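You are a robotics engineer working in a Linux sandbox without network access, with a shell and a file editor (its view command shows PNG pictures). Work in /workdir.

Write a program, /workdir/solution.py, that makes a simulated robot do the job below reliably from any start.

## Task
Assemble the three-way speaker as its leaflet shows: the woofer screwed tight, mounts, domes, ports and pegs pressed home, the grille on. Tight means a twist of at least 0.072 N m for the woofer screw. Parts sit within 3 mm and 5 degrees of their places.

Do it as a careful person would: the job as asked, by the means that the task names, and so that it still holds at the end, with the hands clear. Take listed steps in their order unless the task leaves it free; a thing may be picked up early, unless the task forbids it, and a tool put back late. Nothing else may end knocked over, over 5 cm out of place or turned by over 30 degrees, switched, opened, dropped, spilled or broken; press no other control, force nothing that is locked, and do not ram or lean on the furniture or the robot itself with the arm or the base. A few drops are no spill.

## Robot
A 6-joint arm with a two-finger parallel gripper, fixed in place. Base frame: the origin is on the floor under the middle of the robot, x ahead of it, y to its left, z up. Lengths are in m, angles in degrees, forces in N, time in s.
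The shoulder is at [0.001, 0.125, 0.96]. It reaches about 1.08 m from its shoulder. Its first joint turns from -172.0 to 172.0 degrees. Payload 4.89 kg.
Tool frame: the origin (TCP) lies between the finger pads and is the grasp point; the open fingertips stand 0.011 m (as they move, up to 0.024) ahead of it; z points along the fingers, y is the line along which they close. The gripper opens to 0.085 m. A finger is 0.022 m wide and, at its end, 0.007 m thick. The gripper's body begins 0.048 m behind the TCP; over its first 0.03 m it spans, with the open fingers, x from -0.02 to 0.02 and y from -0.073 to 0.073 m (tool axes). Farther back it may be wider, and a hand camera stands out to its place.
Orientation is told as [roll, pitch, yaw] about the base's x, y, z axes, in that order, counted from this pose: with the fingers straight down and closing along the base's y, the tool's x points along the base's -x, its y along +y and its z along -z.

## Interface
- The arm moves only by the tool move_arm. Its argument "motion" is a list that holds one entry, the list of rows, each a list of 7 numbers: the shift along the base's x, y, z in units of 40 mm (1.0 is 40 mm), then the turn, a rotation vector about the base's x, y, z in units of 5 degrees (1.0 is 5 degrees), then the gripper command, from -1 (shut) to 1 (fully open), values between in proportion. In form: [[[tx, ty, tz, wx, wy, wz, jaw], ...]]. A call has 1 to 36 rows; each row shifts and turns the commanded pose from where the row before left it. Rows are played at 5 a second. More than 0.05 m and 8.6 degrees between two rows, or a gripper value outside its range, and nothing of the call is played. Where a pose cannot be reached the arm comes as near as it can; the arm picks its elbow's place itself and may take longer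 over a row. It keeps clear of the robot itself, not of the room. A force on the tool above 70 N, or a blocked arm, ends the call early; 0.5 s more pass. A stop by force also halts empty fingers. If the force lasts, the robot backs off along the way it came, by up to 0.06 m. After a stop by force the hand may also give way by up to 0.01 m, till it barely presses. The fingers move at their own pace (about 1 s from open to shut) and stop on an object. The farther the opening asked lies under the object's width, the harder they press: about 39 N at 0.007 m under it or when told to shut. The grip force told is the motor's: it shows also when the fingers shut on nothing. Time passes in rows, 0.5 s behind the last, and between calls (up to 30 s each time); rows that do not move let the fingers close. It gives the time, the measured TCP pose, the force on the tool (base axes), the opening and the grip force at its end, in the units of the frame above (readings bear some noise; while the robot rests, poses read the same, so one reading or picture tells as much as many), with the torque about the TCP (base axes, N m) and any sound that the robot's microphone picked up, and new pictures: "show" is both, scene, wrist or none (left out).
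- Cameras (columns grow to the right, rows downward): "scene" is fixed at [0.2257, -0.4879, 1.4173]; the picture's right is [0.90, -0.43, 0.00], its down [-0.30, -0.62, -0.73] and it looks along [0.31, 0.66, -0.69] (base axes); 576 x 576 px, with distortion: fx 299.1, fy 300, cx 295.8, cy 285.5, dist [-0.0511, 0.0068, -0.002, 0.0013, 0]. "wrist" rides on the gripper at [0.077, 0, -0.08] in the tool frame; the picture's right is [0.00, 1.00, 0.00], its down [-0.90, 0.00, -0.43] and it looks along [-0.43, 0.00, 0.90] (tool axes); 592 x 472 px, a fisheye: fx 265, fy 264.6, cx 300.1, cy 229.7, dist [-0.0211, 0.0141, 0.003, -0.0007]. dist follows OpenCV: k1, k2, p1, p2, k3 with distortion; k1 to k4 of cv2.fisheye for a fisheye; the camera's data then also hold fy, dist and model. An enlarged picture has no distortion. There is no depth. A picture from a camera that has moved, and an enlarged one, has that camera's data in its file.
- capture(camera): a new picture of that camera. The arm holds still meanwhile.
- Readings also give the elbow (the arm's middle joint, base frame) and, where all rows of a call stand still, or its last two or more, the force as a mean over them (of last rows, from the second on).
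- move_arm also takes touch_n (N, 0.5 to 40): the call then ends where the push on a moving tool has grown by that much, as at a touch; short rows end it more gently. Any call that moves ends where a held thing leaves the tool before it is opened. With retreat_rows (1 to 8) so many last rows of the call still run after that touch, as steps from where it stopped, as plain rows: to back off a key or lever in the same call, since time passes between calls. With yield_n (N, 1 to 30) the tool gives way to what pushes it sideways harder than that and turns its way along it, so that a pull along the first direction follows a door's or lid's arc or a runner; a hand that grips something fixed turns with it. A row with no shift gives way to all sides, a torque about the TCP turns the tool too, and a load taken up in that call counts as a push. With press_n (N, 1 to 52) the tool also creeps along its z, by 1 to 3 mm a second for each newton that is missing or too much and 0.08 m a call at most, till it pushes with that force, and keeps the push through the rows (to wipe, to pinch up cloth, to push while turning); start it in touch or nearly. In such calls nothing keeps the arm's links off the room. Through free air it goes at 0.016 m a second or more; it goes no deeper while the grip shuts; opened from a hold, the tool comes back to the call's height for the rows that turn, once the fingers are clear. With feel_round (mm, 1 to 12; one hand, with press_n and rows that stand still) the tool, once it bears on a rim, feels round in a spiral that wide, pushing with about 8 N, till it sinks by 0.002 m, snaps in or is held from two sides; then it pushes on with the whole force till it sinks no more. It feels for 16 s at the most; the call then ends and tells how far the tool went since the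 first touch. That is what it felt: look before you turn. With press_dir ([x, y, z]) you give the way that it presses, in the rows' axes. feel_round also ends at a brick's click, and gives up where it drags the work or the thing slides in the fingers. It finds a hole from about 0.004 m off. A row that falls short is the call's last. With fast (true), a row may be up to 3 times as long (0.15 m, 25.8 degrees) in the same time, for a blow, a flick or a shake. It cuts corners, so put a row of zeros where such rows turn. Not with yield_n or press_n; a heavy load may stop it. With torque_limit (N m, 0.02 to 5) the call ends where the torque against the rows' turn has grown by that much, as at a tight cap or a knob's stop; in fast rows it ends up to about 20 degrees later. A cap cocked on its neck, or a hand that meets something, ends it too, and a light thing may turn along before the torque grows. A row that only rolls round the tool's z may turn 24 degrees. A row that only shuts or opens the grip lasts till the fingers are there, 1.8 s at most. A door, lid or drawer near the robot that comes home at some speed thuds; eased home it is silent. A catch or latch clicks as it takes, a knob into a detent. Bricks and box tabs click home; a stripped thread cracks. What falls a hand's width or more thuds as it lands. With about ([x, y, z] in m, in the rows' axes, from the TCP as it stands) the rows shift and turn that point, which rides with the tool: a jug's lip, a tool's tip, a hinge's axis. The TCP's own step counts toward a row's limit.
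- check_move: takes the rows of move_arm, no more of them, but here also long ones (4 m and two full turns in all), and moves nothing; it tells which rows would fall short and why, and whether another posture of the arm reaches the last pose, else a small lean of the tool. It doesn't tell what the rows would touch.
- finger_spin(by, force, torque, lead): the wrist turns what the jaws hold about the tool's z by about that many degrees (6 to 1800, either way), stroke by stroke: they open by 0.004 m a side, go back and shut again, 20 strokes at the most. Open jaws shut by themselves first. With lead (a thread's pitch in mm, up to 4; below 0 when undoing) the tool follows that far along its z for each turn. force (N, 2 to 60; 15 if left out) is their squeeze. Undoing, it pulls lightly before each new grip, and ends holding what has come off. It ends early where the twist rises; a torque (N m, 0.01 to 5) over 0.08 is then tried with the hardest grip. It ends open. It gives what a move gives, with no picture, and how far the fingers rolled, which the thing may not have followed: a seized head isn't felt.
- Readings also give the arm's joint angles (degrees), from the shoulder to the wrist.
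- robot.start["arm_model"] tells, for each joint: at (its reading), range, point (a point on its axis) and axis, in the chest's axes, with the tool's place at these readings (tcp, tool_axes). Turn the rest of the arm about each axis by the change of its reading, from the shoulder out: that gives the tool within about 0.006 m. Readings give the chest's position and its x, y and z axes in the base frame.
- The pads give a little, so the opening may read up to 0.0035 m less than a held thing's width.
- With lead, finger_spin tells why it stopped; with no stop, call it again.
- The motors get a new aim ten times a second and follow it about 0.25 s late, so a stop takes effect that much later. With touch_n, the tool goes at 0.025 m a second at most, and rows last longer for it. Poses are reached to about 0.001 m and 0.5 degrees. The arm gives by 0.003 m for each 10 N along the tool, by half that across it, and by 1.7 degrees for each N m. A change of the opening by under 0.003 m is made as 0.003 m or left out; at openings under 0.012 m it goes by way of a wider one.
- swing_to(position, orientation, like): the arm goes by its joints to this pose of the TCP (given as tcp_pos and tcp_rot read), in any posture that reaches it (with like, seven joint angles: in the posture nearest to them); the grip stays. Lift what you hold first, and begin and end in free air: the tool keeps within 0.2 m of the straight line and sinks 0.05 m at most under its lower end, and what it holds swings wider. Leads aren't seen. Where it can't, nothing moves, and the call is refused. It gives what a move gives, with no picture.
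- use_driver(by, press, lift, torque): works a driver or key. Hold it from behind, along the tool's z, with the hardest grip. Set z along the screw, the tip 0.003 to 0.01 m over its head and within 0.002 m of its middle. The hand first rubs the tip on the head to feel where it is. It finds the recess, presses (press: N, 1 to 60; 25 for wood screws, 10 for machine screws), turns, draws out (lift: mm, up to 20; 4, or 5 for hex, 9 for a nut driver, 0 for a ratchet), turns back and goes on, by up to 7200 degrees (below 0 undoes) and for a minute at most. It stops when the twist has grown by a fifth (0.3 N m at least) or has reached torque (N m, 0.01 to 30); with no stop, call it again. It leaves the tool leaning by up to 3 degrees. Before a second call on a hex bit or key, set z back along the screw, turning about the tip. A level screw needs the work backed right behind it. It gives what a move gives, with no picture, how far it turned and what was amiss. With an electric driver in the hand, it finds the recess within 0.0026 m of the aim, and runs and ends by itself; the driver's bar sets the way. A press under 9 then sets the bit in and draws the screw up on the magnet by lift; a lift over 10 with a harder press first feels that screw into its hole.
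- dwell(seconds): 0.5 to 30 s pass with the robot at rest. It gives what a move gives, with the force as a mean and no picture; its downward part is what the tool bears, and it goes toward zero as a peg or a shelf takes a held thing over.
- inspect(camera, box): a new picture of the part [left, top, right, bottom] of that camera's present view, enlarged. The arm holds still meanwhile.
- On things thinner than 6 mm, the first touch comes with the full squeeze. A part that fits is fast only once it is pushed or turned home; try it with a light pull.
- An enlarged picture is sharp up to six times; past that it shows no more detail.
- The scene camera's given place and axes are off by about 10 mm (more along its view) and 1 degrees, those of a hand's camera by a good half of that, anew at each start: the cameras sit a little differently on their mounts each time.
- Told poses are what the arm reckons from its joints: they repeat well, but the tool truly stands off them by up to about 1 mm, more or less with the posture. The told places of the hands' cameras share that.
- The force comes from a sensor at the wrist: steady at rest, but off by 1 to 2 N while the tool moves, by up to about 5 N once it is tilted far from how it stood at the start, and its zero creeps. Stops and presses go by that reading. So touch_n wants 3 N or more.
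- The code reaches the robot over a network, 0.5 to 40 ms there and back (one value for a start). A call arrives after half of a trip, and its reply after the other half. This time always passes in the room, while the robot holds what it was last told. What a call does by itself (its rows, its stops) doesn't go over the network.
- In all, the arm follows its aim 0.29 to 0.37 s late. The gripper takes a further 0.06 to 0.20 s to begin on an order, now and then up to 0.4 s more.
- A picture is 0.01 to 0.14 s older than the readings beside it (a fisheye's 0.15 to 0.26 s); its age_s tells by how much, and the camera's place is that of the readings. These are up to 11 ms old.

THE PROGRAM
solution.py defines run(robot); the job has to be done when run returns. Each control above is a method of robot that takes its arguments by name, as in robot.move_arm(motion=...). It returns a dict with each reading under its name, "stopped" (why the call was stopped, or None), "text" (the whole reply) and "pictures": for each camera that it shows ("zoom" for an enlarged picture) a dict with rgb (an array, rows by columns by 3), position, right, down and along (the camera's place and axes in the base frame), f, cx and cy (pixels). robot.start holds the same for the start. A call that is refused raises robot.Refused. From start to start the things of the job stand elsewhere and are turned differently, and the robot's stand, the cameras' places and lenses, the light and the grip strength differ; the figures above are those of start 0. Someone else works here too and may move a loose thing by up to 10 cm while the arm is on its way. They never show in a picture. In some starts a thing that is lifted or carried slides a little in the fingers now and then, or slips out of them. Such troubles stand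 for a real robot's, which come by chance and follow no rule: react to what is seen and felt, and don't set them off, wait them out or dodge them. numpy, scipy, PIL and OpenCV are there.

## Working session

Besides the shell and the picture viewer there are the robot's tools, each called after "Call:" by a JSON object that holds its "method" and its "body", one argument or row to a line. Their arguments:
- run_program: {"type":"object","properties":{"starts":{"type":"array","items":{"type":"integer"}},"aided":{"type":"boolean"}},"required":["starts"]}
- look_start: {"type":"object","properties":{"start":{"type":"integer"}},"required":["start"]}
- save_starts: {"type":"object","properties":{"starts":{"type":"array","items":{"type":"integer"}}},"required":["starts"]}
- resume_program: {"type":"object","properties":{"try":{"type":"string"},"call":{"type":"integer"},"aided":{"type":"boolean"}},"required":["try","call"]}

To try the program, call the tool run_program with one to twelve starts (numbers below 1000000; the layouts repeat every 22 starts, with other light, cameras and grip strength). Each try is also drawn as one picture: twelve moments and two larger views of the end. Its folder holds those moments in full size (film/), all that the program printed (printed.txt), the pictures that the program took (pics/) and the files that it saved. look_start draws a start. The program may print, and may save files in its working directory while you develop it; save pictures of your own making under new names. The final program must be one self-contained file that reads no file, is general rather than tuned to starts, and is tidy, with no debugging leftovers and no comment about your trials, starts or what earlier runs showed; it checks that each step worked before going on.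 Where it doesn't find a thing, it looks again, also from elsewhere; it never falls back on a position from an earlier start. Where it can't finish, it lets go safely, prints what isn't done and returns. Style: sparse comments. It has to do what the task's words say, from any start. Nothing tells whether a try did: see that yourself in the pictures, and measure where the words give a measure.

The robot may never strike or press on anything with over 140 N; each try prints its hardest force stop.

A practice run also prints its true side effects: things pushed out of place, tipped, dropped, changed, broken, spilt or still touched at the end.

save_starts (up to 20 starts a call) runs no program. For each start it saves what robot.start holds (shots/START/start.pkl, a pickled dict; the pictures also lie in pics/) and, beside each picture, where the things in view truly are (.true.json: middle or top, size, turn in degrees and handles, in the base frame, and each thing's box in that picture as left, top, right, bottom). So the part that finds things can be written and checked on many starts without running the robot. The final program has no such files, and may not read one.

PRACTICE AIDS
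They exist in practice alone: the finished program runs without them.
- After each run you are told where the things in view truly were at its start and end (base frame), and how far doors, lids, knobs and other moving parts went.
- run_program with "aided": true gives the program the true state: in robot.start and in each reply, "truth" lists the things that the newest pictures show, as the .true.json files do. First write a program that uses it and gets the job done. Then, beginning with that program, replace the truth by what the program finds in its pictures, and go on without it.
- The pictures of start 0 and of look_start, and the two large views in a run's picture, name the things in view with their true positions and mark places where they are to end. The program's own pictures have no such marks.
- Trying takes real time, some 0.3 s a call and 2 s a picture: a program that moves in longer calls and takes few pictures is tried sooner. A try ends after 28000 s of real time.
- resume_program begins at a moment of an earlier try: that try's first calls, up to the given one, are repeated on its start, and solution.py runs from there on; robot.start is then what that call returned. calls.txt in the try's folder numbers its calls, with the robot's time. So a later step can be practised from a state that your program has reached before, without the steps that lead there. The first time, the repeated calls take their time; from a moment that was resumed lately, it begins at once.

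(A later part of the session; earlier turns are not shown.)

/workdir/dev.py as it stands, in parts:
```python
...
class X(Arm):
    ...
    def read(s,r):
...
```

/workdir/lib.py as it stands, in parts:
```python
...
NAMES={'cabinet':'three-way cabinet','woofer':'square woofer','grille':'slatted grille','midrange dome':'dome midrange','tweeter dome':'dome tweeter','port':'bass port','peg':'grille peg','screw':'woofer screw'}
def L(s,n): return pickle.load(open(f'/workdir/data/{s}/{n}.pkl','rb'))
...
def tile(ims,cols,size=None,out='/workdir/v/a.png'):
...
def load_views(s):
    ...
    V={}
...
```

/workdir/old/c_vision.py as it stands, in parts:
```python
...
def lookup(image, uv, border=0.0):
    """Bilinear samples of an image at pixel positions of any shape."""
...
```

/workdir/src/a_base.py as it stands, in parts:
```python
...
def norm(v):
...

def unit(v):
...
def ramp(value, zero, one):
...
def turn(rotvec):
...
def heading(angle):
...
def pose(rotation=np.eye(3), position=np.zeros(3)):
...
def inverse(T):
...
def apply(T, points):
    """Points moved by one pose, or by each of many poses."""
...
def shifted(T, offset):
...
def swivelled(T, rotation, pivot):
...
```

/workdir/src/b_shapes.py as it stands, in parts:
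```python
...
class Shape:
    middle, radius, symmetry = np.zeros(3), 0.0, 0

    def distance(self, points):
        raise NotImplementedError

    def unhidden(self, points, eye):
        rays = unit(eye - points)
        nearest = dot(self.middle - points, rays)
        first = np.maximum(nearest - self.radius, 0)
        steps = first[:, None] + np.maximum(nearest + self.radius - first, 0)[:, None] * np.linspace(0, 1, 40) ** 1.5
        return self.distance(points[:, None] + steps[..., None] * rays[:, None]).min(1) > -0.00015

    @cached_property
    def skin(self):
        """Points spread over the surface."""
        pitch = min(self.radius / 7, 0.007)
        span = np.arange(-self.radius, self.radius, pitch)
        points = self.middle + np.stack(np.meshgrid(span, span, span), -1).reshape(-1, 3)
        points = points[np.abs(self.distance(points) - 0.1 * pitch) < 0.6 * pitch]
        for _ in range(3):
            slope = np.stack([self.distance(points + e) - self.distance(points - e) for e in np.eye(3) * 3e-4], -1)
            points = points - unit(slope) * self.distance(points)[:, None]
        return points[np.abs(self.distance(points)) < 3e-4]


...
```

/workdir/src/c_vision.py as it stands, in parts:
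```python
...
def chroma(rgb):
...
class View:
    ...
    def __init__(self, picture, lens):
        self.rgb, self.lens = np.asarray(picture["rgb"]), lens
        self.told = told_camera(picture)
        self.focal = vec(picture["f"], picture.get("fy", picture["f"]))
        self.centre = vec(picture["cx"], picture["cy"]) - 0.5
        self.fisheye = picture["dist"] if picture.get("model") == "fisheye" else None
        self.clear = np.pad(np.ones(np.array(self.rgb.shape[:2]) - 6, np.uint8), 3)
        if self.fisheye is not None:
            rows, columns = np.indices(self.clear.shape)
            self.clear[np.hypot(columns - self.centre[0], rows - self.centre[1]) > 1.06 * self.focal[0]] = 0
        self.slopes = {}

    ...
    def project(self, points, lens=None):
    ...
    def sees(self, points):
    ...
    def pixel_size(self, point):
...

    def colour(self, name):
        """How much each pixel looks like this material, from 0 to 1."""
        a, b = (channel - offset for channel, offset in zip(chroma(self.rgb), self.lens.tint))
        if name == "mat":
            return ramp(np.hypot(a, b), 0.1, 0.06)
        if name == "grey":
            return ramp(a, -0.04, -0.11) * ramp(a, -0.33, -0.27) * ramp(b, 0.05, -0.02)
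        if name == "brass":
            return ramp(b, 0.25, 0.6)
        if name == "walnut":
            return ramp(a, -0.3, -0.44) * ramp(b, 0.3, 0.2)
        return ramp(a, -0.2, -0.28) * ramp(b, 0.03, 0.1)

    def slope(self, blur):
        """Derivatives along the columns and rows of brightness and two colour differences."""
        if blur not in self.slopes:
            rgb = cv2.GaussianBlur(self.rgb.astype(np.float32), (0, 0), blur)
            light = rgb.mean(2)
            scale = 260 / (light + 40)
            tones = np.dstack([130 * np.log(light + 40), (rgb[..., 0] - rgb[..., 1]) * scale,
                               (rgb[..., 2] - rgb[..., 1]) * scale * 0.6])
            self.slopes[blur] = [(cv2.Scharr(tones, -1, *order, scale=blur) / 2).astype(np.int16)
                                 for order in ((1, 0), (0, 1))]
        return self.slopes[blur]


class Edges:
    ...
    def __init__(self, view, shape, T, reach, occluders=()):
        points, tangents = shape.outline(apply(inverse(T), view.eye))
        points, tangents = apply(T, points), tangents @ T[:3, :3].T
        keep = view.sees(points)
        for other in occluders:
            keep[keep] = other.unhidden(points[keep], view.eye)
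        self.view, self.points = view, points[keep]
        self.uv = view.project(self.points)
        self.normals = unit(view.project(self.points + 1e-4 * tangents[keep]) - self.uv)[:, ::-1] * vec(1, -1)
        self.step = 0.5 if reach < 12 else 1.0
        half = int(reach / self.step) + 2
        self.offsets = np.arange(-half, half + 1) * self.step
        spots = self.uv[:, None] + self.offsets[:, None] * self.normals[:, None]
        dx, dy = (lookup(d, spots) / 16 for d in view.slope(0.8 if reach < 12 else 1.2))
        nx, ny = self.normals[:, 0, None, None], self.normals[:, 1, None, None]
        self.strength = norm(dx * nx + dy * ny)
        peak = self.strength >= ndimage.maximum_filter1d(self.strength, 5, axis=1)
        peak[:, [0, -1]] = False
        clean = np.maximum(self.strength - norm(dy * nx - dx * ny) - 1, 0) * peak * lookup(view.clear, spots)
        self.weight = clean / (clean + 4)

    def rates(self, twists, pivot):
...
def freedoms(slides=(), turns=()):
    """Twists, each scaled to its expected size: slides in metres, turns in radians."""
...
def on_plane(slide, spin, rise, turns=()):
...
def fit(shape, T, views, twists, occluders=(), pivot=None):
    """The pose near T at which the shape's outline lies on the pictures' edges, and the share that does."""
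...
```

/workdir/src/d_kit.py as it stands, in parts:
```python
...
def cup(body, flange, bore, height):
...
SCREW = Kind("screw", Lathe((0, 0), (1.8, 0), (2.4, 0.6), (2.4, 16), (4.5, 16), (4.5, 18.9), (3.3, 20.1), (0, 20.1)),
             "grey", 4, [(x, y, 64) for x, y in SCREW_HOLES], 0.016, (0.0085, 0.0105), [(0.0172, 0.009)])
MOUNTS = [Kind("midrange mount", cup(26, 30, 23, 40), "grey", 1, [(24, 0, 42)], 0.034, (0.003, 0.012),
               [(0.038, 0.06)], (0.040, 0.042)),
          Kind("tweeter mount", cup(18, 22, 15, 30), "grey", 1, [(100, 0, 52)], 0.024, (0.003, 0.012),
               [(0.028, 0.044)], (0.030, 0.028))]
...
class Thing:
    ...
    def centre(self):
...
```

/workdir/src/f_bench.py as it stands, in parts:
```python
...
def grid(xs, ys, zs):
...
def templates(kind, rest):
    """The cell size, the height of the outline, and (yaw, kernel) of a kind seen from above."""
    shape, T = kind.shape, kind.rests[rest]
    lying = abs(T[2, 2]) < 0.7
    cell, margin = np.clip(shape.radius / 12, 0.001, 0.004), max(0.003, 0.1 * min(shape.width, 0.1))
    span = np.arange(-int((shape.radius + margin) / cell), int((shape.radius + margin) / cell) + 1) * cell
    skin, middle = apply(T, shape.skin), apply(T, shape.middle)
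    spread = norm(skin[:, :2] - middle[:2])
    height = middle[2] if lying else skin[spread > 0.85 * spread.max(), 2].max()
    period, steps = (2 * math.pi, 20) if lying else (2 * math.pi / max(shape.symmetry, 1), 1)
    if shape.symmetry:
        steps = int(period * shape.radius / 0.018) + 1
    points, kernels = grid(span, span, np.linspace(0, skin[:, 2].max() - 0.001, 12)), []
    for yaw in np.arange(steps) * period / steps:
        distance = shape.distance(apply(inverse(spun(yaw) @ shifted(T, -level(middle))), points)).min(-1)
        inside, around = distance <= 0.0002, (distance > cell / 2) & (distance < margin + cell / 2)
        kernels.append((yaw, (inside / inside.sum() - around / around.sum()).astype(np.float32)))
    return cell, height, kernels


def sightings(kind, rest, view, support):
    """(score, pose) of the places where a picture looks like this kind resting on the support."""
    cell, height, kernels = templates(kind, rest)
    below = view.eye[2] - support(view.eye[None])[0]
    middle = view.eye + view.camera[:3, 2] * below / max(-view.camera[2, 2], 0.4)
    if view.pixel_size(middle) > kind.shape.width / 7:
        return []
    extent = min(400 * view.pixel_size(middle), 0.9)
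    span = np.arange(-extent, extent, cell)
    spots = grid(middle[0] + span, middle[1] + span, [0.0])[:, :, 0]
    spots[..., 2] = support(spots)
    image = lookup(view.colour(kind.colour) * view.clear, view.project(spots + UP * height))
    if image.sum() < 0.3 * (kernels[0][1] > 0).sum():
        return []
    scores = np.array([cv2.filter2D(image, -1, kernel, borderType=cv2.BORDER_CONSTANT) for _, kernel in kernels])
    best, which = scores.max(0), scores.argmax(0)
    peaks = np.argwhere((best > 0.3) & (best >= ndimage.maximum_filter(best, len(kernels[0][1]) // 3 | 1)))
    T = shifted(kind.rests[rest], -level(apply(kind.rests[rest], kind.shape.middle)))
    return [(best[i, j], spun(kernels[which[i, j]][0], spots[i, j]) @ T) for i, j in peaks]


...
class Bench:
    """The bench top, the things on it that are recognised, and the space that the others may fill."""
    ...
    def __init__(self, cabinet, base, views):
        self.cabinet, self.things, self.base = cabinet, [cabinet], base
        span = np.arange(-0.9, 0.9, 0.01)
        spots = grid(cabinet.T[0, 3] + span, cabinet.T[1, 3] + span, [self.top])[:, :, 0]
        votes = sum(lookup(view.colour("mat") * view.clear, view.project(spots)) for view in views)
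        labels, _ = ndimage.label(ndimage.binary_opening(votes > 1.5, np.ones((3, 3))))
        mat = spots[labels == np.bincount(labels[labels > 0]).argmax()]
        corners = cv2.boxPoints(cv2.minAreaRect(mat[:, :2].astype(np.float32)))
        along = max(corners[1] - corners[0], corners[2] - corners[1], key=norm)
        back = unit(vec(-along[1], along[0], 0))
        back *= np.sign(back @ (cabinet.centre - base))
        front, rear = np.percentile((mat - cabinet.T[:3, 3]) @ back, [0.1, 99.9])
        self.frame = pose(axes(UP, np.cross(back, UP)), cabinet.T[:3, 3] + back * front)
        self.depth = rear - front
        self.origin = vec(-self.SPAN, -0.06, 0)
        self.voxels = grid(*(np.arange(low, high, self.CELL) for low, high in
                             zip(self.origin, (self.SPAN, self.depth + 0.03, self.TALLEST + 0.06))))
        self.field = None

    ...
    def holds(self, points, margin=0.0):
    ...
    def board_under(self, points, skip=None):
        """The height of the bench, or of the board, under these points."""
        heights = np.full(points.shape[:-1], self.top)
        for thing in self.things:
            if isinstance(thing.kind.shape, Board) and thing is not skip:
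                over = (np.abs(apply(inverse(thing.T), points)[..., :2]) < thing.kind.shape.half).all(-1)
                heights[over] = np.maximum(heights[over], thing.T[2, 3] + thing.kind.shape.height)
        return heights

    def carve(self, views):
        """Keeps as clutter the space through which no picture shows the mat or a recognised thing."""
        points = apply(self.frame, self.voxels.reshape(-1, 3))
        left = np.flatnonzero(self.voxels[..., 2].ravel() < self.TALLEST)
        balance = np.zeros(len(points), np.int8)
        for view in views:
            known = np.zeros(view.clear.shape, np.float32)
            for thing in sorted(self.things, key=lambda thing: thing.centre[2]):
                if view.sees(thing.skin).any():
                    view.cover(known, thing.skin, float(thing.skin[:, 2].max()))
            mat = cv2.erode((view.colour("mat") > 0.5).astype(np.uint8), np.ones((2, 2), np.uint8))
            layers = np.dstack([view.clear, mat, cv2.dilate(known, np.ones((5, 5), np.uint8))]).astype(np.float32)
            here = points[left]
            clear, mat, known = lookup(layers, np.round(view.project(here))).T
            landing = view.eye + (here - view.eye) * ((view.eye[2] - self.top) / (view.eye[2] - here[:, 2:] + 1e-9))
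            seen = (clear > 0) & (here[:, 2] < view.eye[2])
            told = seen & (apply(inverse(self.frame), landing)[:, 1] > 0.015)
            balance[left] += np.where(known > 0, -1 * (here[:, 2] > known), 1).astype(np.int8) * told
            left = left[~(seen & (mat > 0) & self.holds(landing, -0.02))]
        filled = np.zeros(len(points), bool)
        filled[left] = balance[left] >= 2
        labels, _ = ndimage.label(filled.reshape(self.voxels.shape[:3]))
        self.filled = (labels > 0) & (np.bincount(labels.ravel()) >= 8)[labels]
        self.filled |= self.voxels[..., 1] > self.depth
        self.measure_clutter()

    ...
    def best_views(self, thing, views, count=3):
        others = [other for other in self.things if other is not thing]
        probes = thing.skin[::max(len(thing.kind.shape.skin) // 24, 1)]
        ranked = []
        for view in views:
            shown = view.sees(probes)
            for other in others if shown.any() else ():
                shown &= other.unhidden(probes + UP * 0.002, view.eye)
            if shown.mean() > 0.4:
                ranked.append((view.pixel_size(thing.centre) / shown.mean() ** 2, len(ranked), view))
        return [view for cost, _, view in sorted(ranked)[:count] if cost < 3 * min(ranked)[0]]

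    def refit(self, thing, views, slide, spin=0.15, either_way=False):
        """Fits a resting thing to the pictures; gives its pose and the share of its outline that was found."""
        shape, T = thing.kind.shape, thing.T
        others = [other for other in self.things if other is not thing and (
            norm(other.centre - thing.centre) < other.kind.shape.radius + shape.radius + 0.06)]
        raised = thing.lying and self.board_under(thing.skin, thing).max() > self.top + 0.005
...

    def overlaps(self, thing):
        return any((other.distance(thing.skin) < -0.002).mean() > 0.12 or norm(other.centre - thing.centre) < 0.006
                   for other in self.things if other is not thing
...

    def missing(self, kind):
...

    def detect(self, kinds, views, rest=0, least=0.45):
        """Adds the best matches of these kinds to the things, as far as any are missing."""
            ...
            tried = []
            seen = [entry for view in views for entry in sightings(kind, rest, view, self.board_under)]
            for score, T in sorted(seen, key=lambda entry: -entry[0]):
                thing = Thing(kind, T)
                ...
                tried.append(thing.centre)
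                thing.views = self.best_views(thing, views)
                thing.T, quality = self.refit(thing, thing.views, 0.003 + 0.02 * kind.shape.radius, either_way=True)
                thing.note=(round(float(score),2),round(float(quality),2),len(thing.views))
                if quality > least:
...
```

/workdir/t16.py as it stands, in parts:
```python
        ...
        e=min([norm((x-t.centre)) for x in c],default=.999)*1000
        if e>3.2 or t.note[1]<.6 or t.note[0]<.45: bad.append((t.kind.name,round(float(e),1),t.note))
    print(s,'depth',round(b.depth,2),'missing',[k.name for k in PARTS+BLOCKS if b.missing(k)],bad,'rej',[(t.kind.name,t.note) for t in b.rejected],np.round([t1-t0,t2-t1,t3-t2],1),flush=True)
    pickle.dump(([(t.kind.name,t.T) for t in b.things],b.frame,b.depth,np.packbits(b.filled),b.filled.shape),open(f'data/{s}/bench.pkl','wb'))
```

View /workdir/v/a.png

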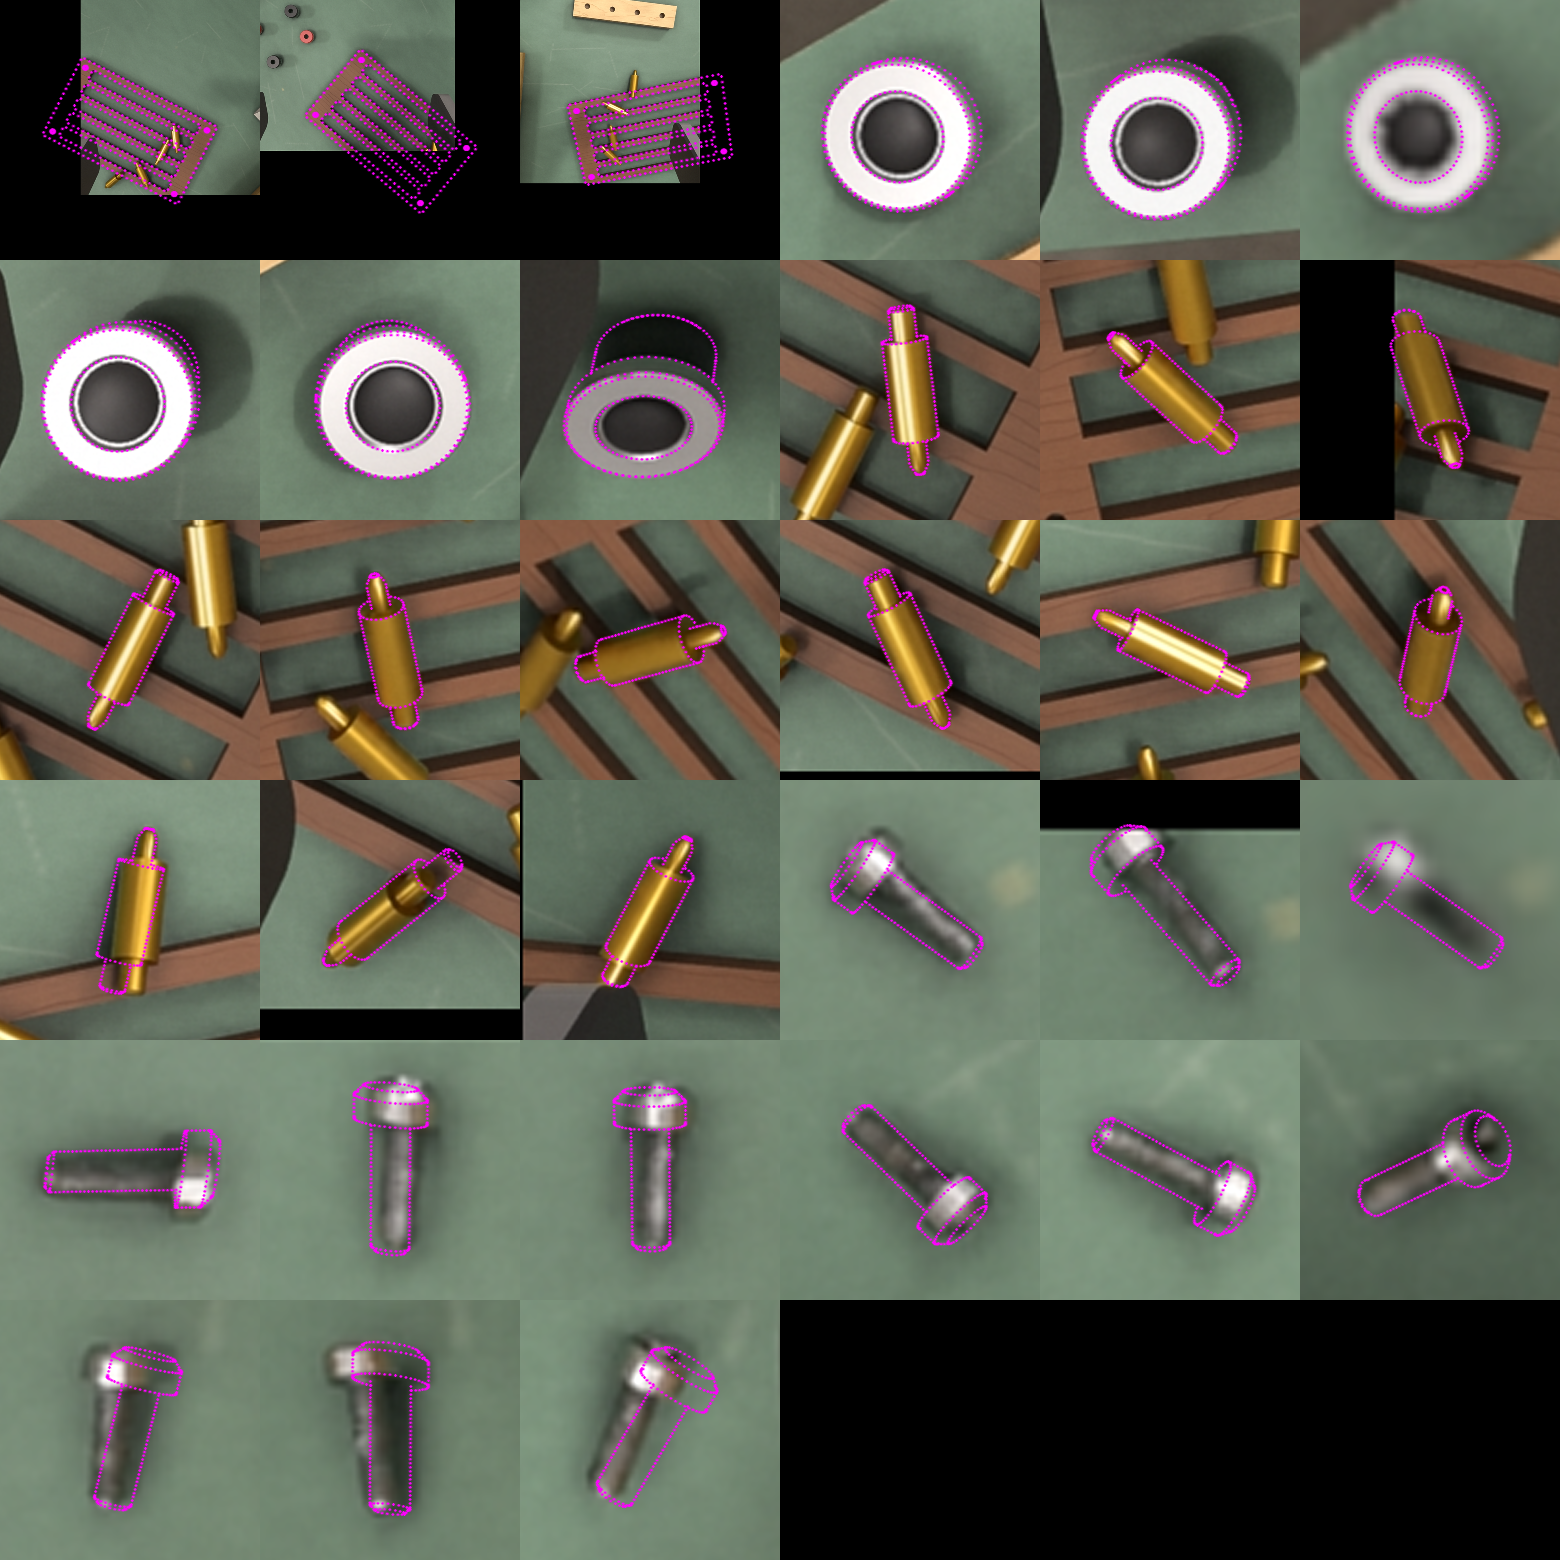

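```bash
cd /workdir; python3 - <<'E'
p='src/c_vision.py'; s=open(p).read()
s=s.replace('''    def slope(self, blur):''','''    @cached_property
    def mat(self):
        return (255 * self.colour("mat")).astype(np.uint8)

    def slope(self, blur):''')
s=s.replace('''        self.weight = clean / (clean + 4)
''','''        within = int(max(1.5, 0.0008 / view.pixel_size(T[:3, 3])) / self.step)
        shadow = ndimage.minimum_filter1d(lookup(view.mat, spots), 2 * within + 1, axis=1) / 255
        self.weight = clean / (clean + 4) * (1 - 0.85 * shadow)
''')
open(p,'w').write(s)
p='src/f_bench.py'; s=open(p).read()
s=s.replace('''    points, kernels = grid(span, span, np.linspace(0, skin[:, 2].max() - 0.001, 12)), []
''','''    levels = np.linspace(0, 2 * middle[2], 13) if isinstance(shape, Lathe) else [height - 0.001]
    points, kernels = grid(span, span, levels), []
''')
s=s.replace('''    extent = min(400 * view.pixel_size(middle), 0.9)
    span = np.arange(-extent, extent, cell)
    spots = grid(middle[0] + span, middle[1] + span, [0.0])[:, :, 0]
    spots[..., 2] = support(spots)
''','''    extent = min(400 * view.pixel_size(middle), 0.8)
    span = np.linspace(-extent, extent, 40)
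    coarse = grid(middle[0] + span, middle[1] + span, middle[2:]).reshape(-1, 3)
    coarse = coarse[view.sees(coarse)]
    if not len(coarse):
        return []
    low, high = coarse.min(0) - kind.shape.radius, coarse.max(0) + kind.shape.radius
    spots = grid(np.arange(low[0], high[0], cell), np.arange(low[1], high[1], cell), [0.0])[:, :, 0]
    spots[..., 2] = support(spots)
''')
s=s.replace("lookup(view.colour(\"mat\") * view.clear, view.project(spots)) for","lookup(view.mat * view.clear, view.project(spots)) / 255 for")
s=s.replace('cv2.erode((view.colour("mat") > 0.5).astype(np.uint8)','cv2.erode((view.mat > 127).astype(np.uint8)')
s=s.replace('''                over = (np.abs(apply(inverse(thing.T), points)[..., :2]) < thing.kind.shape.half).all(-1)
''','''                x, y, _ = np.moveaxis(np.abs(apply(inverse(thing.T), points)), -1, 0)
                over = (x < thing.kind.shape.half[0]) & (y < thing.kind.shape.half[1])
''')
a=s.index('    def refit('); b=s.index('    def overlaps(')
s=s[:a]+'''    def neighbours(self, thing, margin=0.0):
        return [other for other in self.things if other is not thing
                and norm(other.centre - thing.centre) < other.kind.shape.radius + thing.kind.shape.radius + margin]

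    def refit(self, thing, views, slide, spin, either_way=False):
        """Fits a resting thing to the pictures; gives its pose and the share of its outline that was found."""
        shape, T = thing.kind.shape, thing.T
        twists = on_plane(slide, spin if thing.lying or shape.symmetry else 1e-6, 0.0005)
        if thing.lying and views and self.board_under(thing.skin, thing).max() > self.top + 0.005:
            ray, across = unit(views[0].eye - thing.centre), unit(np.cross(UP, T[:3, 2]))
            twists = np.vstack([twists, freedoms([ray * 3 * slide], [across * spin])])
        starts = [T, swivelled(T, turn(UP * math.pi), thing.centre)] if either_way and thing.lying else [T]
        fits = [fit(shape, start, views, twists, self.neighbours(thing, 0.06)) for start in starts]
        return max(fits, key=lambda entry: entry[1])

'''+s[b:]
s=s.replace('''                   for other in self.things if other is not thing
                   and norm(other.centre - thing.centre) < other.kind.shape.radius + thing.kind.shape.radius)''','''                   for other in self.neighbours(thing))''')
s=s.replace("seen = [entry for view in views for entry in sightings(kind, rest, view, self.board_under)]\n            for score, T in","seen = [(*entry, view) for view in views for entry in sightings(kind, rest, view, self.board_under)]\n            for score, T, view in")
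s=s.replace('''                thing.views = self.best_views(thing, views)
                thing.T, quality = self.refit(thing, thing.views, 0.003 + 0.02 * kind.shape.radius, either_way=True)
''','''                thing.views = [view] + [other for other in self.best_views(thing, views) if other is not view][:2]
                slide, spin = 0.0008 + 0.03 * kind.shape.radius, min(0.1, 0.005 / kind.shape.radius)
                thing.T, quality = self.refit(thing, thing.views, slide, spin, either_way=True)
''')
s=s.replace("least=0.45","least=0.35")
open(p,'w').write(s)
E
sed -i 's/e>3.2 or t.note\[1\]<.6 or t.note\[0\]<.45/e>3.4 or t.note[1]<.5 or t.note[0]<.5/; s/for t in b.rejected\]/for t in b.rejected if sum(t.note[:2])>1.15 and "block" not in t.kind.name]/' t16.py
python3 t16.py $(seq 0 10) > o1 & python3 t16.py $(seq 11 21) > o2; wait; cat o1 o2
```

```text
Still running in the background as job /tmp/bash_jobs.1000/1ef667768239 (pid 3598).
```

```bash
cd /workdir; cat o1 o2 | sed "s/('screw block', 999.0, ([0-9., ]*)),\? \?//; s/depth 0.[0-9]* //" | cut -c1-420
```

```text
0 missing [] [('screw', 1.7, (0.78, 0.39, 3)), ('screw', 1.0, (0.73, 0.39, 3)), ('screw', 300.8, (0.72, 0.38, 3)), ('screw', 1.9, (0.71, 0.37, 3))] rej [('tweeter mount', (0.82, 0.45, 3))] [ 7.7 34.5  8.8]
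1 missing [] [('screw', 0.9, (0.79, 0.41, 3)), ('screw', 1.7, (0.75, 0.42, 3)), ('screw', 403.7, (0.71, 0.44, 3)), ('screw', 271.2, (0.72, 0.39, 3))] rej [('tweeter mount', (0.83, 0.54, 3))] [ 9.5 33.1 10.1]
2 missing [] [('tweeter dome', 3.6, (0.97, 0.64, 3)), ('midrange dome', 3.6, (0.97, 0.58, 3)), ('screw', 0.7, (0.75, 0.45, 3)), ('screw', 1.1, (0.79, 0.37, 3)), ('screw', 253.3, (0.75, 0.37, 3)), ('screw', 248.0, (0.73, 0.35, 3))] rej [('tweeter mount', (0.83, 0.58, 3))] [11.1 35.9 11.2]
3 missing [] [('woofer', 3.7, (0.89, 0.84, 3)), ('screw', 3.0, (0.81, 0.47, 3)), ('screw', 1.0, (0.77, 0.37, 3)), ('screw', 1.5, (0.74, 0.39, 3)), ('screw', 3.3, (0.74, 0.38, 3))] rej [('tweeter mount', (0.82, 0.53, 3)), ('tweeter dome', (0.7, 0.56, 3))] [ 8.3 32.5  9.4]
4 missing [] [('screw', 1.3, (0.73, 0.46, 3)), ('screw', 3.0, (0.78, 0.4, 3)), ('screw', 343.4, (0.74, 0.43, 3)), ('screw', 344.4, (0.71, 0.44, 3))] rej [('tweeter mount', (0.78, 0.52, 3))] [10.1 33.7  7.6]
5 missing ['port'] [('screw', 2.0, (0.83, 0.41, 3)), ('screw', 1.9, (0.8, 0.39, 3)), ('screw', 1.3, (0.78, 0.38, 3)), ('screw', 168.0, (0.73, 0.37, 3))] rej [('tweeter mount', (0.82, 0.56, 3))] [ 8.6 36.8  9.3]
6 missing [] [('screw', 0.8, (0.78, 0.41, 3)), ('screw', 1.4, (0.8, 0.35, 3)), ('screw', 447.4, (0.73, 0.4, 3)), ('screw', 393.2, (0.72, 0.4, 3))] rej [('tweeter mount', (0.73, 0.43, 3))] [ 7.4 33.8 13.6]
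7 missing [] [('tweeter mount', 707.7, (0.88, 0.65, 3)), ('screw', 2.5, (0.8, 0.42, 3)), ('screw', 2.0, (0.83, 0.36, 3)), ('screw', 112.5, (0.76, 0.39, 3)), ('screw', 384.6, (0.7, 0.41, 3))] rej [] [ 8.7 39.2 10. ]
8 missing [] [('screw', 1.4, (0.82, 0.41, 3)), ('screw', 1.3, (0.78, 0.44, 3)), ('screw', 238.1, (0.71, 0.43, 3)), ('screw', 1.3, (0.74, 0.37, 3))] rej [('tweeter mount', (0.93, 0.74, 2))] [ 7.8 33.3  8.7]
9 missing [] [('midrange dome', 4.3, (0.98, 0.68, 3)), ('tweeter dome', 3.8, (0.94, 0.66, 3)), ('screw', 1.9, (0.81, 0.43, 3)), ('screw', 3.1, (0.79, 0.38, 3)), ('screw', 2.5, (0.75, 0.38, 3)), ('screw', 2.6, (0.72, 0.41, 3))] rej [('tweeter mount', (0.81, 0.53, 3))] [ 8.5 36.9 10.2]
10 missing ['screw', 'port'] [('screw', 0.3, (0.73, 0.45, 2)), ('screw', 346.3, (0.71, 0.35, 3))] rej [('tweeter mount', (0.92, 0.74, 2)), ('tweeter dome', (0.65, 0.64, 2))] [ 8.4 36.2 22.3]
11 missing [] [('tweeter dome', 3.5, (0.65, 0.82, 3)), ('screw', 1.3, (0.75, 0.46, 3)), ('screw', 1.3, (0.78, 0.39, 3)), ('screw', 2.3, (0.79, 0.36, 3)), ('screw', 0.7, (0.75, 0.37, 3))] rej [('tweeter mount', (0.96, 0.76, 2))] [ 8.  38.4 11.3]
12 missing [] [('screw', 0.8, (0.79, 0.39, 3)), ('screw', 2.1, (0.77, 0.4, 3)), ('screw', 1.6, (0.74, 0.41, 3)), ('screw', 1.6, (0.76, 0.39, 3))] rej [('tweeter mount', (0.76, 0.41, 3))] [ 7.7 37.7  9.7]
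13 missing ['port'] [('tweeter dome', 4.1, (0.96, 0.82, 3)), ('midrange dome', 3.9, (0.97, 0.61, 3)), ('peg', 8.3, (0.88, 0.38, 3)), ('screw', 1.6, (0.8, 0.42, 3)), ('screw', 1.8, (0.75, 0.4, 3)), ('screw', 132.8, (0.72, 0.42, 3)), ('screw', 165.4, (0.73, 0.36, 3))] rej [('tweeter mount', (0.88, 0.78, 2)), ('tweeter dome', (0.72, 0.6, 2)), ('midrange dome', (0.78, 0.43, 3))] [ 7.  37.1 12.3]
14 missing [] [('midrange dome', 3.5, (0.99, 0.65, 3)), ('screw', 1.9, (0.8, 0.43, 3)), ('screw', 1.3, (0.76, 0.43, 3)), ('screw', 3.1, (0.78, 0.35, 3)), ('screw', 314.7, (0.71, 0.35, 3))] rej [('tweeter mount', (0.82, 0.53, 3))] [ 7.6 36.9  8.2]
15 missing [] [('tweeter mount', 732.5, (0.95, 0.74, 2)), ('tweeter dome', 3.9, (0.98, 0.71, 3)), ('midrange dome', 3.4, (0.95, 0.62, 3)), ('peg', 14.6, (0.87, 0.49, 3)), ('screw', 1.7, (0.77, 0.38, 3)), ('screw', 278.2, (0.73, 0.41, 3)), ('screw', 0.6, (0.75, 0.38, 3)), ('screw', 1.5, (0.71, 0.38, 3))] rej [('tweeter mount', (0.94, 0.66, 3)), ('tweeter dome', (0.77, 0.4, 3))] [ 8.8 39.8 12.5]
16 missing [] [('screw', 1.3, (0.78, 0.41, 3)), ('screw', 1.3, (0.67, 0.39, 3)), ('screw', 177.6, (0.65, 0.38, 3)), ('screw', 189.3, (0.64, 0.39, 3))] rej [('tweeter mount', (0.8, 0.42, 3))] [ 7.6 40.3 16.6]
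17 missing ['screw', 'peg'] [('screw', 1.0, (0.71, 0.45, 3)), ('screw', 1.3, (0.76, 0.35, 3))] rej [] [ 8.9 35.  11.7]
18 missing ['midrange dome'] [('screw', 1.0, (0.87, 0.41, 3)), ('screw', 1.9, (0.79, 0.38, 3)), ('screw', 1.6, (0.76, 0.37, 3)), ('screw', 242.6, (0.71, 0.41, 3))] rej [('tweeter mount', (0.78, 0.44, 3))] [ 7.8 36.3 12.1]
19 missing [] [('tweeter dome', 3.9, (0.95, 0.72, 3)), ('midrange dome', 4.3, (0.96, 0.6, 3)), ('peg', 4.3, (0.74, 0.71, 3)), ('screw', 1.3, (0.8, 0.36, 3)), ('screw', 1.8, (0.76, 0.38, 3)), ('screw', 1.9, (0.76, 0.37, 3)), ('screw', 2.3, (0.72, 0.39, 3))] rej [('tweeter mount', (0.81, 0.39, 3))] [ 8.9 37.7  8.1]
20 missing [] [('screw', 0.8, (0.84, 0.4, 3)), ('screw', 0.6, (0.79, 0.4, 3)), ('screw', 1.4, (0.79, 0.39, 3)), ('screw', 127.0, (0.72, 0.42, 3))] rej [('tweeter mount', (0.96, 0.72, 2)), ('port', (0.76, 0.47, 3))] [ 9.3 39.7 11.8]
21 missing [] [('screw', 1.2, (0.83, 0.38, 3)), ('screw', 0.9, (0.79, 0.38, 3)), ('screw', 433.2, (0.76, 0.36, 3)), ('screw', 430.3, (0.67, 0.37, 3))] rej [('port', (0.77, 0.44, 2))] [ 9.4 35.9  4.1]
```

```bash
cd /workdir; cat > t20.py <<'E'
from lib import *
K={k.name:k for k in PARTS+BLOCKS+[CABINET]}
ims=[]
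def crop(v,c,rad,label):
    u=v.project(c); sc=100/(rad/v.pixel_size(c))
    im=cv2.warpAffine(v.rgb[...,::-1],np.array([[sc,0,100-u[0]*sc],[0,sc,100-u[1]*sc]]),(200,200),flags=cv2.INTER_CUBIC)
    cv2.putText(im,label,(2,14),0,.45,(0,0,255),1); ims.append(im)
for s in map(int,sys.argv[1:]):
    V,C=load_views(s); th=L(s,'truth'); things=[Thing(K[n],T) for n,T in L(s,'bench')[0]]; views=sum(V.values(),[])
    b=Bench(Thing(CABINET,C),vec(.06,0,.96),V['calwide']+V['survey']); b.things=things
    for t in things:
        if 'block' in t.kind.name: continue
        if min([norm(t.centre-x['centre']) for x in th if x['name']==NAMES.get(t.kind.name,t.kind.name)])>.008:
            for v in b.best_views(t,views,1): crop(v,t.centre,.05,f'{s} false {t.kind.name}')
    for k in PARTS:
        for x in th:
            if x['name']==NAMES.get(k.name,k.name) and k is not SCREW and min([norm(t.centre-x['centre']) for t in things if t.kind is k],default=1)>.008:
                c=vec(*x['centre']); 
                for v in b.best_views(Thing(SCREW,pose(np.eye(3),c)),views,2): crop(v,c,.06,f'{s} missed {k.name}')
tile(ims,8)
E
python3 t20.py 0 1 4 5 7 10 13 15 17 18
```

```text
(no output)
```

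View /workdir/v/a.png

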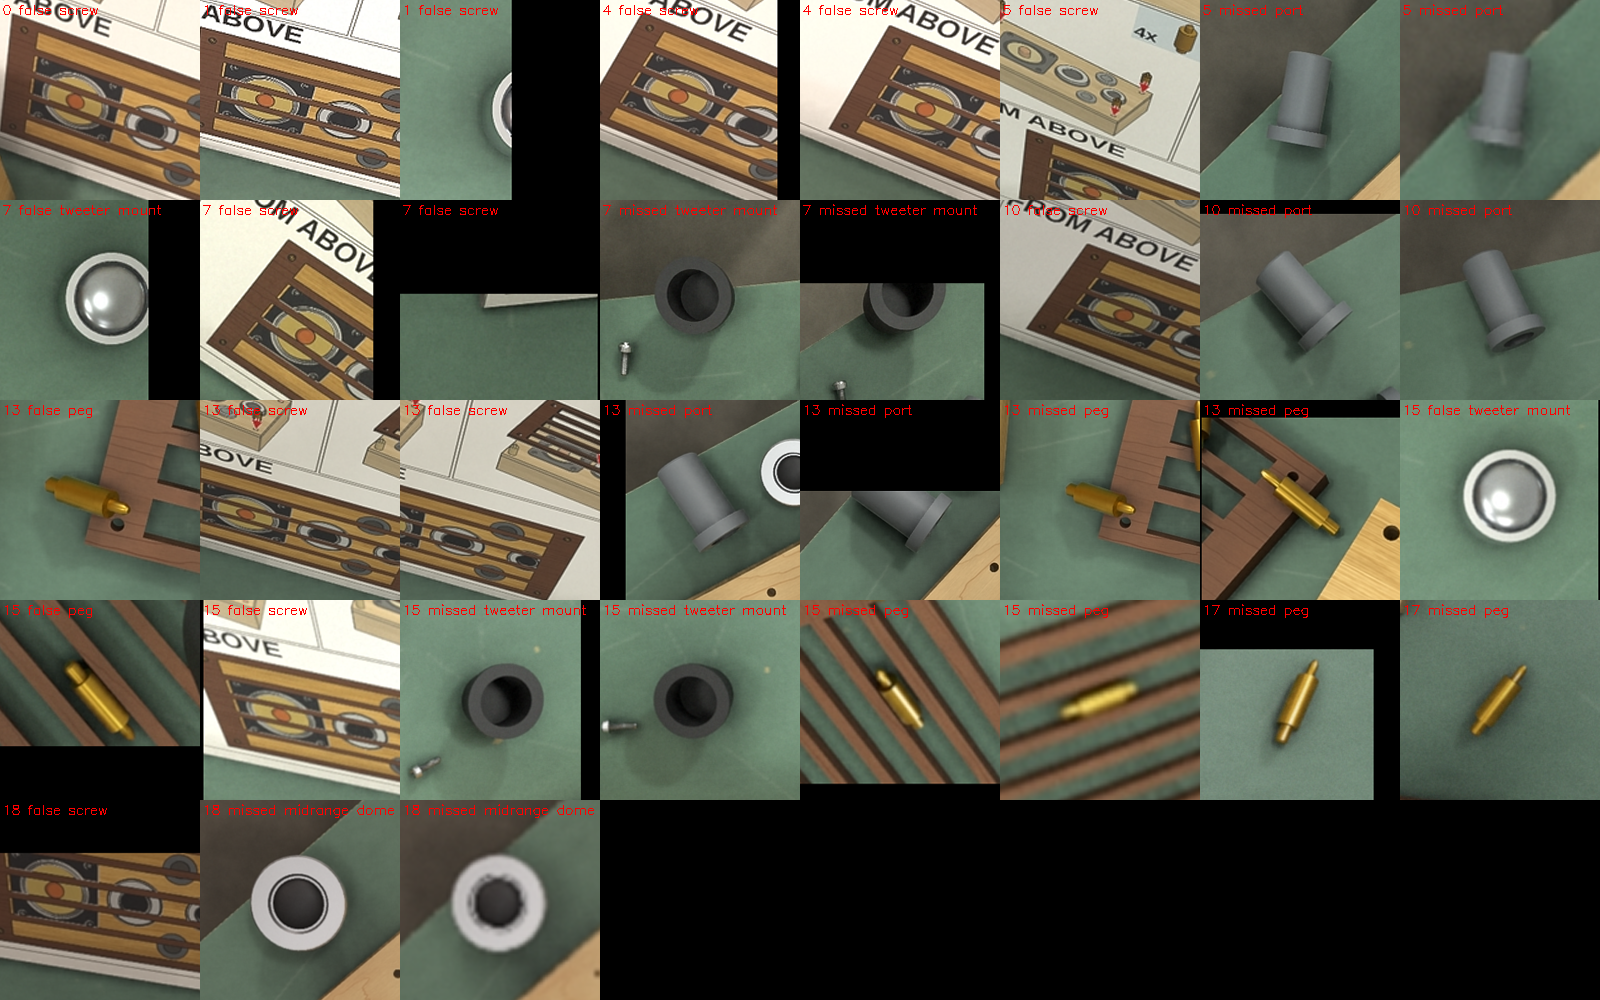

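```bash
cd /workdir; python3 - <<'E'
p='src/c_vision.py'; s=open(p).read()
a=s.index('    def colour('); b=s.index('    def slope(')
s=s[:a]+'''    def colour(self, material):
        """How much each pixel looks like this material, from 0 to 255."""
        if material not in self.colours:
            a, b = (channel - offset for channel, offset in zip(chroma(self.rgb), self.lens.tint))
            mat = ramp(np.hypot(a, b), 0.1, 0.06)
            grey = ramp(a, -0.04, -0.11) * ramp(a, -0.33, -0.27) * ramp(b, 0.05, -0.02)
            daylight = (self.rgb[..., 1] * mat).sum() / mat.sum() if mat.mean() > 0.02 else 125
            shares = {"mat": mat, "grey": grey, "black": grey * ramp(self.rgb[..., 1] / daylight, 1.0, 0.8),
                      "brass": ramp(b, 0.25, 0.6), "walnut": ramp(a, -0.3, -0.44) * ramp(b, 0.3, 0.2),
                      "wood": ramp(a, -0.2, -0.28) * ramp(b, 0.03, 0.1)}
            self.colours[material] = (255 * shares[material]).astype(np.uint8)
        return self.colours[material]

    def shows(self, material, points):
        return lookup(self.colour(material) * self.clear, self.project(points)) / np.float32(255)

'''+s[b:]
s=s.replace("self.slopes = {}","self.slopes, self.colours = {}, {}").replace('lookup(view.mat, spots)','lookup(view.colour("mat"), spots)')
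open(p,'w').write(s)
p='src/d_kit.py'; s=open(p).read()
s=s.replace('cup(26, 30, 23, 40), "grey"','cup(26, 30, 23, 40), "black"').replace('cup(18, 22, 15, 30), "grey"','cup(18, 22, 15, 30), "black"')
open(p,'w').write(s)
p='src/f_bench.py'; s=open(p).read()
s=s.replace("lookup(view.colour(kind.colour) * view.clear, view.project(spots + UP * height))","view.shows(kind.colour, spots + UP * height)")
s=s.replace("sum(lookup(view.mat * view.clear, view.project(spots)) / 255 for view in views)",'sum(view.shows("mat", spots) for view in views)')
s=s.replace("(view.mat > 127)",'(view.colour("mat") > 127)')
s=s.replace("    if view.pixel_size(middle) > kind.shape.width / 7:\n        return []\n","")
a=s.index('    def refit('); b=s.index('    def overlaps(')
s=s[:a]+'''    def perched(self, thing):
        return thing.lying and self.board_under(thing.skin, thing).max() > self.top + 0.005

    def refit(self, thing, views, slide, spin, either_way=False):
        """Fits a resting thing to the pictures; gives its pose and the share of its outline that was found."""
        shape, starts = thing.kind.shape, [thing.T]
        twists = on_plane(slide, spin if thing.lying or shape.symmetry else 1e-6, 0.0005)
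        if views and self.perched(thing):
            ray, across = unit(views[0].eye - thing.centre), unit(np.cross(UP, thing.T[:3, 2]))
            twists = np.vstack([twists, freedoms([ray * 0.002], [across * 0.12])])
            lowest = self.board_under(thing.skin, thing).min() + 0.3 * shape.width
            starts = [shifted(thing.T, ray * rise) for rise in (0, 0.005, -0.005, 0.01, -0.01)
                      if thing.centre[2] + rise * ray[2] > lowest or not rise]
        if either_way and thing.lying:
            starts += [swivelled(T, turn(UP * math.pi), apply(T, shape.middle)) for T in starts]
        fits = [fit(shape, start, views, twists, self.neighbours(thing, 0.06)) for start in starts]
        return max(fits, key=lambda entry: entry[1])

    def likeness(self, thing, views):
        """How much of the thing has its own colour in these pictures."""
        inner = thing.centre + 0.75 * (thing.skin - thing.centre)
        return float(np.median([view.shows(thing.kind.colour, inner).sum() / max(view.sees(inner).sum(), 1)
                                for view in views]))

    def has_footing(self, thing, view):
        around = thing.centre + 1.25 * thing.kind.shape.radius * heading(np.arange(0, 6.28, 0.2))
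        return view.shows("mat", around).mean() > 0.15 or self.board_under(around, thing).max() > self.top + 0.005

'''+s[b:]
a=s.index('    def detect(')
s=s[:a]+'''    def matches(self, kind, rest, views):
        """(score, thing) for the likeliest places of a kind in the pictures."""
        small = kind.shape.width < 0.03
        seen = [(*entry, view) for view in views if (view.fisheye is None) == small
                for entry in sightings(kind, rest, view, self.board_under)]
        tried = []
        for score, T, view in sorted(seen, key=lambda entry: -entry[0]):
            thing = Thing(kind, T)
            if (any(norm(thing.centre - centre) < 0.7 * kind.shape.radius for centre in tried)
                    or not self.holds(thing.centre, -0.025) or not self.has_footing(thing, view)
                    or self.overlaps(thing)):
                continue
            thing.views = [view] + [other for other in self.best_views(thing, views) if other is not view][:2]
            slide, spin = 0.0008 + 0.03 * kind.shape.radius, min(0.1, 0.005 / kind.shape.radius)
            thing.T, quality = self.refit(thing, thing.views, slide, spin, either_way=True)
            likeness, remote = self.likeness(thing, thing.views), max(norm(thing.centre - self.cabinet.centre) - 0.5, 0)
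            thing.note=tuple(round(float(x),2) for x in (score,quality,likeness))
            if quality > (0.25 if kind is SCREW else 0.4) and likeness > 0.3:
                yield score + quality + 0.5 * likeness - 2 * remote, thing
            tried.append(thing.centre)
            if len(tried) > 2 * self.missing(kind) + 4:
                return

    def detect(self, kinds, views, rest=0):
        """Adds the best matches of these kinds to the things, as far as any are missing."""
        found = [entry for kind in kinds if self.missing(kind) and rest < len(kind.rests)
                 for entry in self.matches(kind, rest, views)]
        self.rejected=getattr(self,'rejected',[])
        for _, thing in sorted(found, key=lambda entry: -entry[0]):
            if self.missing(thing.kind) and not self.overlaps(thing):
                self.things.append(thing)
            elif not self.overlaps(thing): self.rejected.append(thing)
'''
open(p,'w').write(s)
E
sed -i 's/e>3.4 or t.note\[1\]<.5 or t.note\[0\]<.5/(e>4.4 and "block" not in t.kind.name) or t.note[1]<(.3 if t.kind is SCREW else .55) or t.note[0]<.55 or t.note[2]<.45/; s/sum(t.note\[:2\])>1.15/sum(t.note[:2])>.9/' t16.py
python3 t16.py $(seq 0 10) > o1 & python3 t16.py $(seq 11 21) > o2; wait; cat o1 o2 | sed "s/depth 0.[0-9]* //" | cut -c1-330
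```

```text
Still running in the background as job /tmp/bash_jobs.1000/522c37eacc4d (pid 3799).
```

```bash
cd /workdir; sleep 120; cat o1 o2 | sed "s/depth 0.[0-9]* //" | cut -c1-330
```

```text
0 missing ['woofer', 'peg', 'grille'] [('peg', 5.6, (0.79, 0.47, 0.97)), ('peg', 11.3, (0.75, 0.46, 0.74)), ('peg', 10.0, (0.7, 0.44, 0.77))] rej [('screw', (0.64, 0.32, 0.98))] [ 7.2 27.9 12.7]
1 missing ['woofer', 'peg', 'grille'] [('peg', 10.2, (0.84, 0.49, 0.85)), ('screw', 367.7, (0.66, 0.35, 0.97))] rej [('screw', (0.65, 0.3, 0.98)), ('screw', (0.66, 0.4, 0.65)), ('screw', (0.72, 0.39, 1.0)), ('screw', (0.67, 0.31, 0.86))] [ 7.1 28.7 27.7]
2 missing ['grille'] [('woofer', 0.4, (0.79, 0.89, 0.32)), ('screw', 210.0, (0.67, 0.35, 0.91))] rej [('screw', (0.78, 0.3, 0.68)), ('screw', (0.71, 0.26, 0.89)), ('screw', (0.63, 0.36, 1.0))] [ 8.6 37.1 14.7]
3 missing ['woofer', 'midrange dome', 'peg', 'grille'] [] rej [('screw', (0.61, 0.32, 0.98)), ('screw', (0.69, 0.25, 0.95)), ('screw', (0.66, 0.29, 0.88))] [ 7.5 31.6 11.6]
4 missing ['woofer', 'grille'] [('peg', 12.4, (0.81, 0.51, 0.64)), ('screw', 449.2, (0.72, 0.33, 1.0))] rej [('screw', (0.77, 0.37, 0.74)), ('screw', (0.67, 0.3, 1.0))] [ 6.5 25.9 15.6]
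5 missing ['woofer', 'port', 'grille'] [('peg', 10.8, (0.82, 0.55, 0.98)), ('screw', 25.4, (0.71, 0.36, 1.0))] rej [('screw', (0.71, 0.34, 1.0)), ('screw', (0.71, 0.32, 0.98)), ('screw', (0.66, 0.33, 0.99)), ('screw', (0.69, 0.42, 0.7)), ('screw', (0.66, 0.29, 0.96))] [ 8.9 32.4 17.7]
6 missing ['woofer', 'peg', 'grille'] [('peg', 10.2, (0.91, 0.48, 0.75)), ('screw', 391.8, (0.7, 0.3, 0.97))] rej [('screw', (0.8, 0.34, 0.68)), ('screw', (0.73, 0.4, 0.99))] [ 7.3 31.4 10.9]
7 missing ['woofer', 'tweeter mount', 'grille'] [('screw', 65.0, (0.71, 0.35, 0.94))] rej [('screw', (0.68, 0.28, 0.96)), ('screw', (0.7, 0.39, 0.68)), ('screw', (0.65, 0.27, 1.0)), ('screw', (0.66, 0.28, 0.94)), ('screw', (0.7, 0.41, 1.0)), ('screw', (0.71, 0.29, 0.94))] [ 9.9 32.   6.1]
8 missing ['woofer', 'peg', 'grille'] [('peg', 9.9, (0.77, 0.43, 0.56))] rej [] [ 9.3 27.3  9.5]
9 missing ['woofer', 'grille'] [('peg', 3.2, (0.83, 0.52, 0.94)), ('peg', 2.3, (0.51, 0.73, 0.55)), ('screw', 295.7, (0.74, 0.3, 0.97))] rej [('screw', (0.75, 0.38, 0.74)), ('screw', (0.66, 0.31, 0.97)), ('screw', (0.66, 0.29, 0.97)), ('screw', (0.67, 0.28, 0.97)), ('screw', (0.68, 0.43, 1.0)), ('screw', (0.74, 0.38, 0.99))] [ 8
10 missing ['woofer', 'port', 'grille'] [('peg', 1.4, (0.49, 0.68, 0.71)), ('screw', 323.6, (0.64, 0.38, 0.96)), ('screw', 337.0, (0.65, 0.35, 0.99))] rej [('screw', (0.78, 0.35, 0.71)), ('screw', (0.68, 0.4, 0.71))] [ 8.7 38.   9.5]
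11 missing ['woofer', 'tweeter dome', 'grille'] [('peg', 11.6, (0.69, 0.45, 0.83))] rej [('screw', (0.69, 0.3, 0.85))] [ 7.5 30.3  7.7]
12 missing ['woofer', 'peg', 'grille'] [] rej [] [ 8.1 29.3 28.5]
13 missing ['port', 'peg', 'grille'] [('woofer', 0.2, (0.8, 0.93, 0.32)), ('screw', 151.7, (0.65, 0.33, 0.98)), ('peg', 11.1, (0.66, 0.4, 0.73))] rej [('screw', (0.78, 0.3, 0.77)), ('screw', (0.75, 0.32, 1.0))] [ 7.5 32.8 22. ]
14 missing ['woofer', 'grille'] [('screw', 393.5, (0.69, 0.29, 0.97)), ('peg', 1.3, (0.39, 0.71, 0.45))] rej [('screw', (0.72, 0.31, 0.85)), ('screw', (0.66, 0.29, 0.98)), ('screw', (0.74, 0.33, 0.68)), ('screw', (0.65, 0.28, 0.85))] [ 8.2 30.7 11.5]
15 missing ['woofer', 'peg', 'grille'] [] rej [('screw', (0.64, 0.27, 0.98)), ('screw', (0.64, 0.27, 0.98)), ('screw', (0.64, 0.29, 0.98))] [ 7.8 30.1  9.7]
16 missing ['woofer', 'peg', 'grille'] [('peg', 9.9, (0.73, 0.47, 0.97)), ('screw', 1.0, (0.79, 0.29, 0.82))] rej [] [ 7.  29.2 23.4]
17 missing ['woofer', 'peg', 'grille'] [('peg', 10.5, (0.83, 0.54, 0.98))] rej [('screw', (0.61, 0.31, 1.0))] [ 8.4 34.9 10.7]
18 missing ['woofer', 'midrange dome', 'grille'] [('screw', 376.2, (0.7, 0.31, 0.99))] rej [('screw', (0.68, 0.3, 0.99)), ('screw', (0.78, 0.33, 0.69)), ('screw', (0.62, 0.32, 1.0))] [ 7.9 31.2 11.9]
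19 missing ['woofer', 'peg', 'grille'] [('peg', 12.3, (0.9, 0.48, 0.76)), ('peg', 4.8, (0.69, 0.49, 0.77)), ('screw', 183.5, (0.73, 0.33, 0.99))] rej [('screw', (0.76, 0.38, 0.71)), ('screw', (0.72, 0.29, 0.95)), ('screw', (0.65, 0.31, 0.98)), ('screw', (0.65, 0.29, 1.0)), ('screw', (0.65, 0.3, 0.96)), ('screw', (0.66, 0.28, 0.9
20 missing ['woofer', 'peg', 'grille'] [('peg', 8.9, (0.81, 0.48, 0.85)), ('screw', 255.7, (0.67, 0.34, 0.95))] rej [('screw', (0.66, 0.26, 0.96)), ('screw', (0.7, 0.36, 0.67))] [ 8.3 35.6 11.7]
21 missing ['woofer', 'port', 'peg', 'grille'] [('screw', 291.8, (0.65, 0.25, 0.94))] rej [] [ 8.1 31.2  5.1]
```

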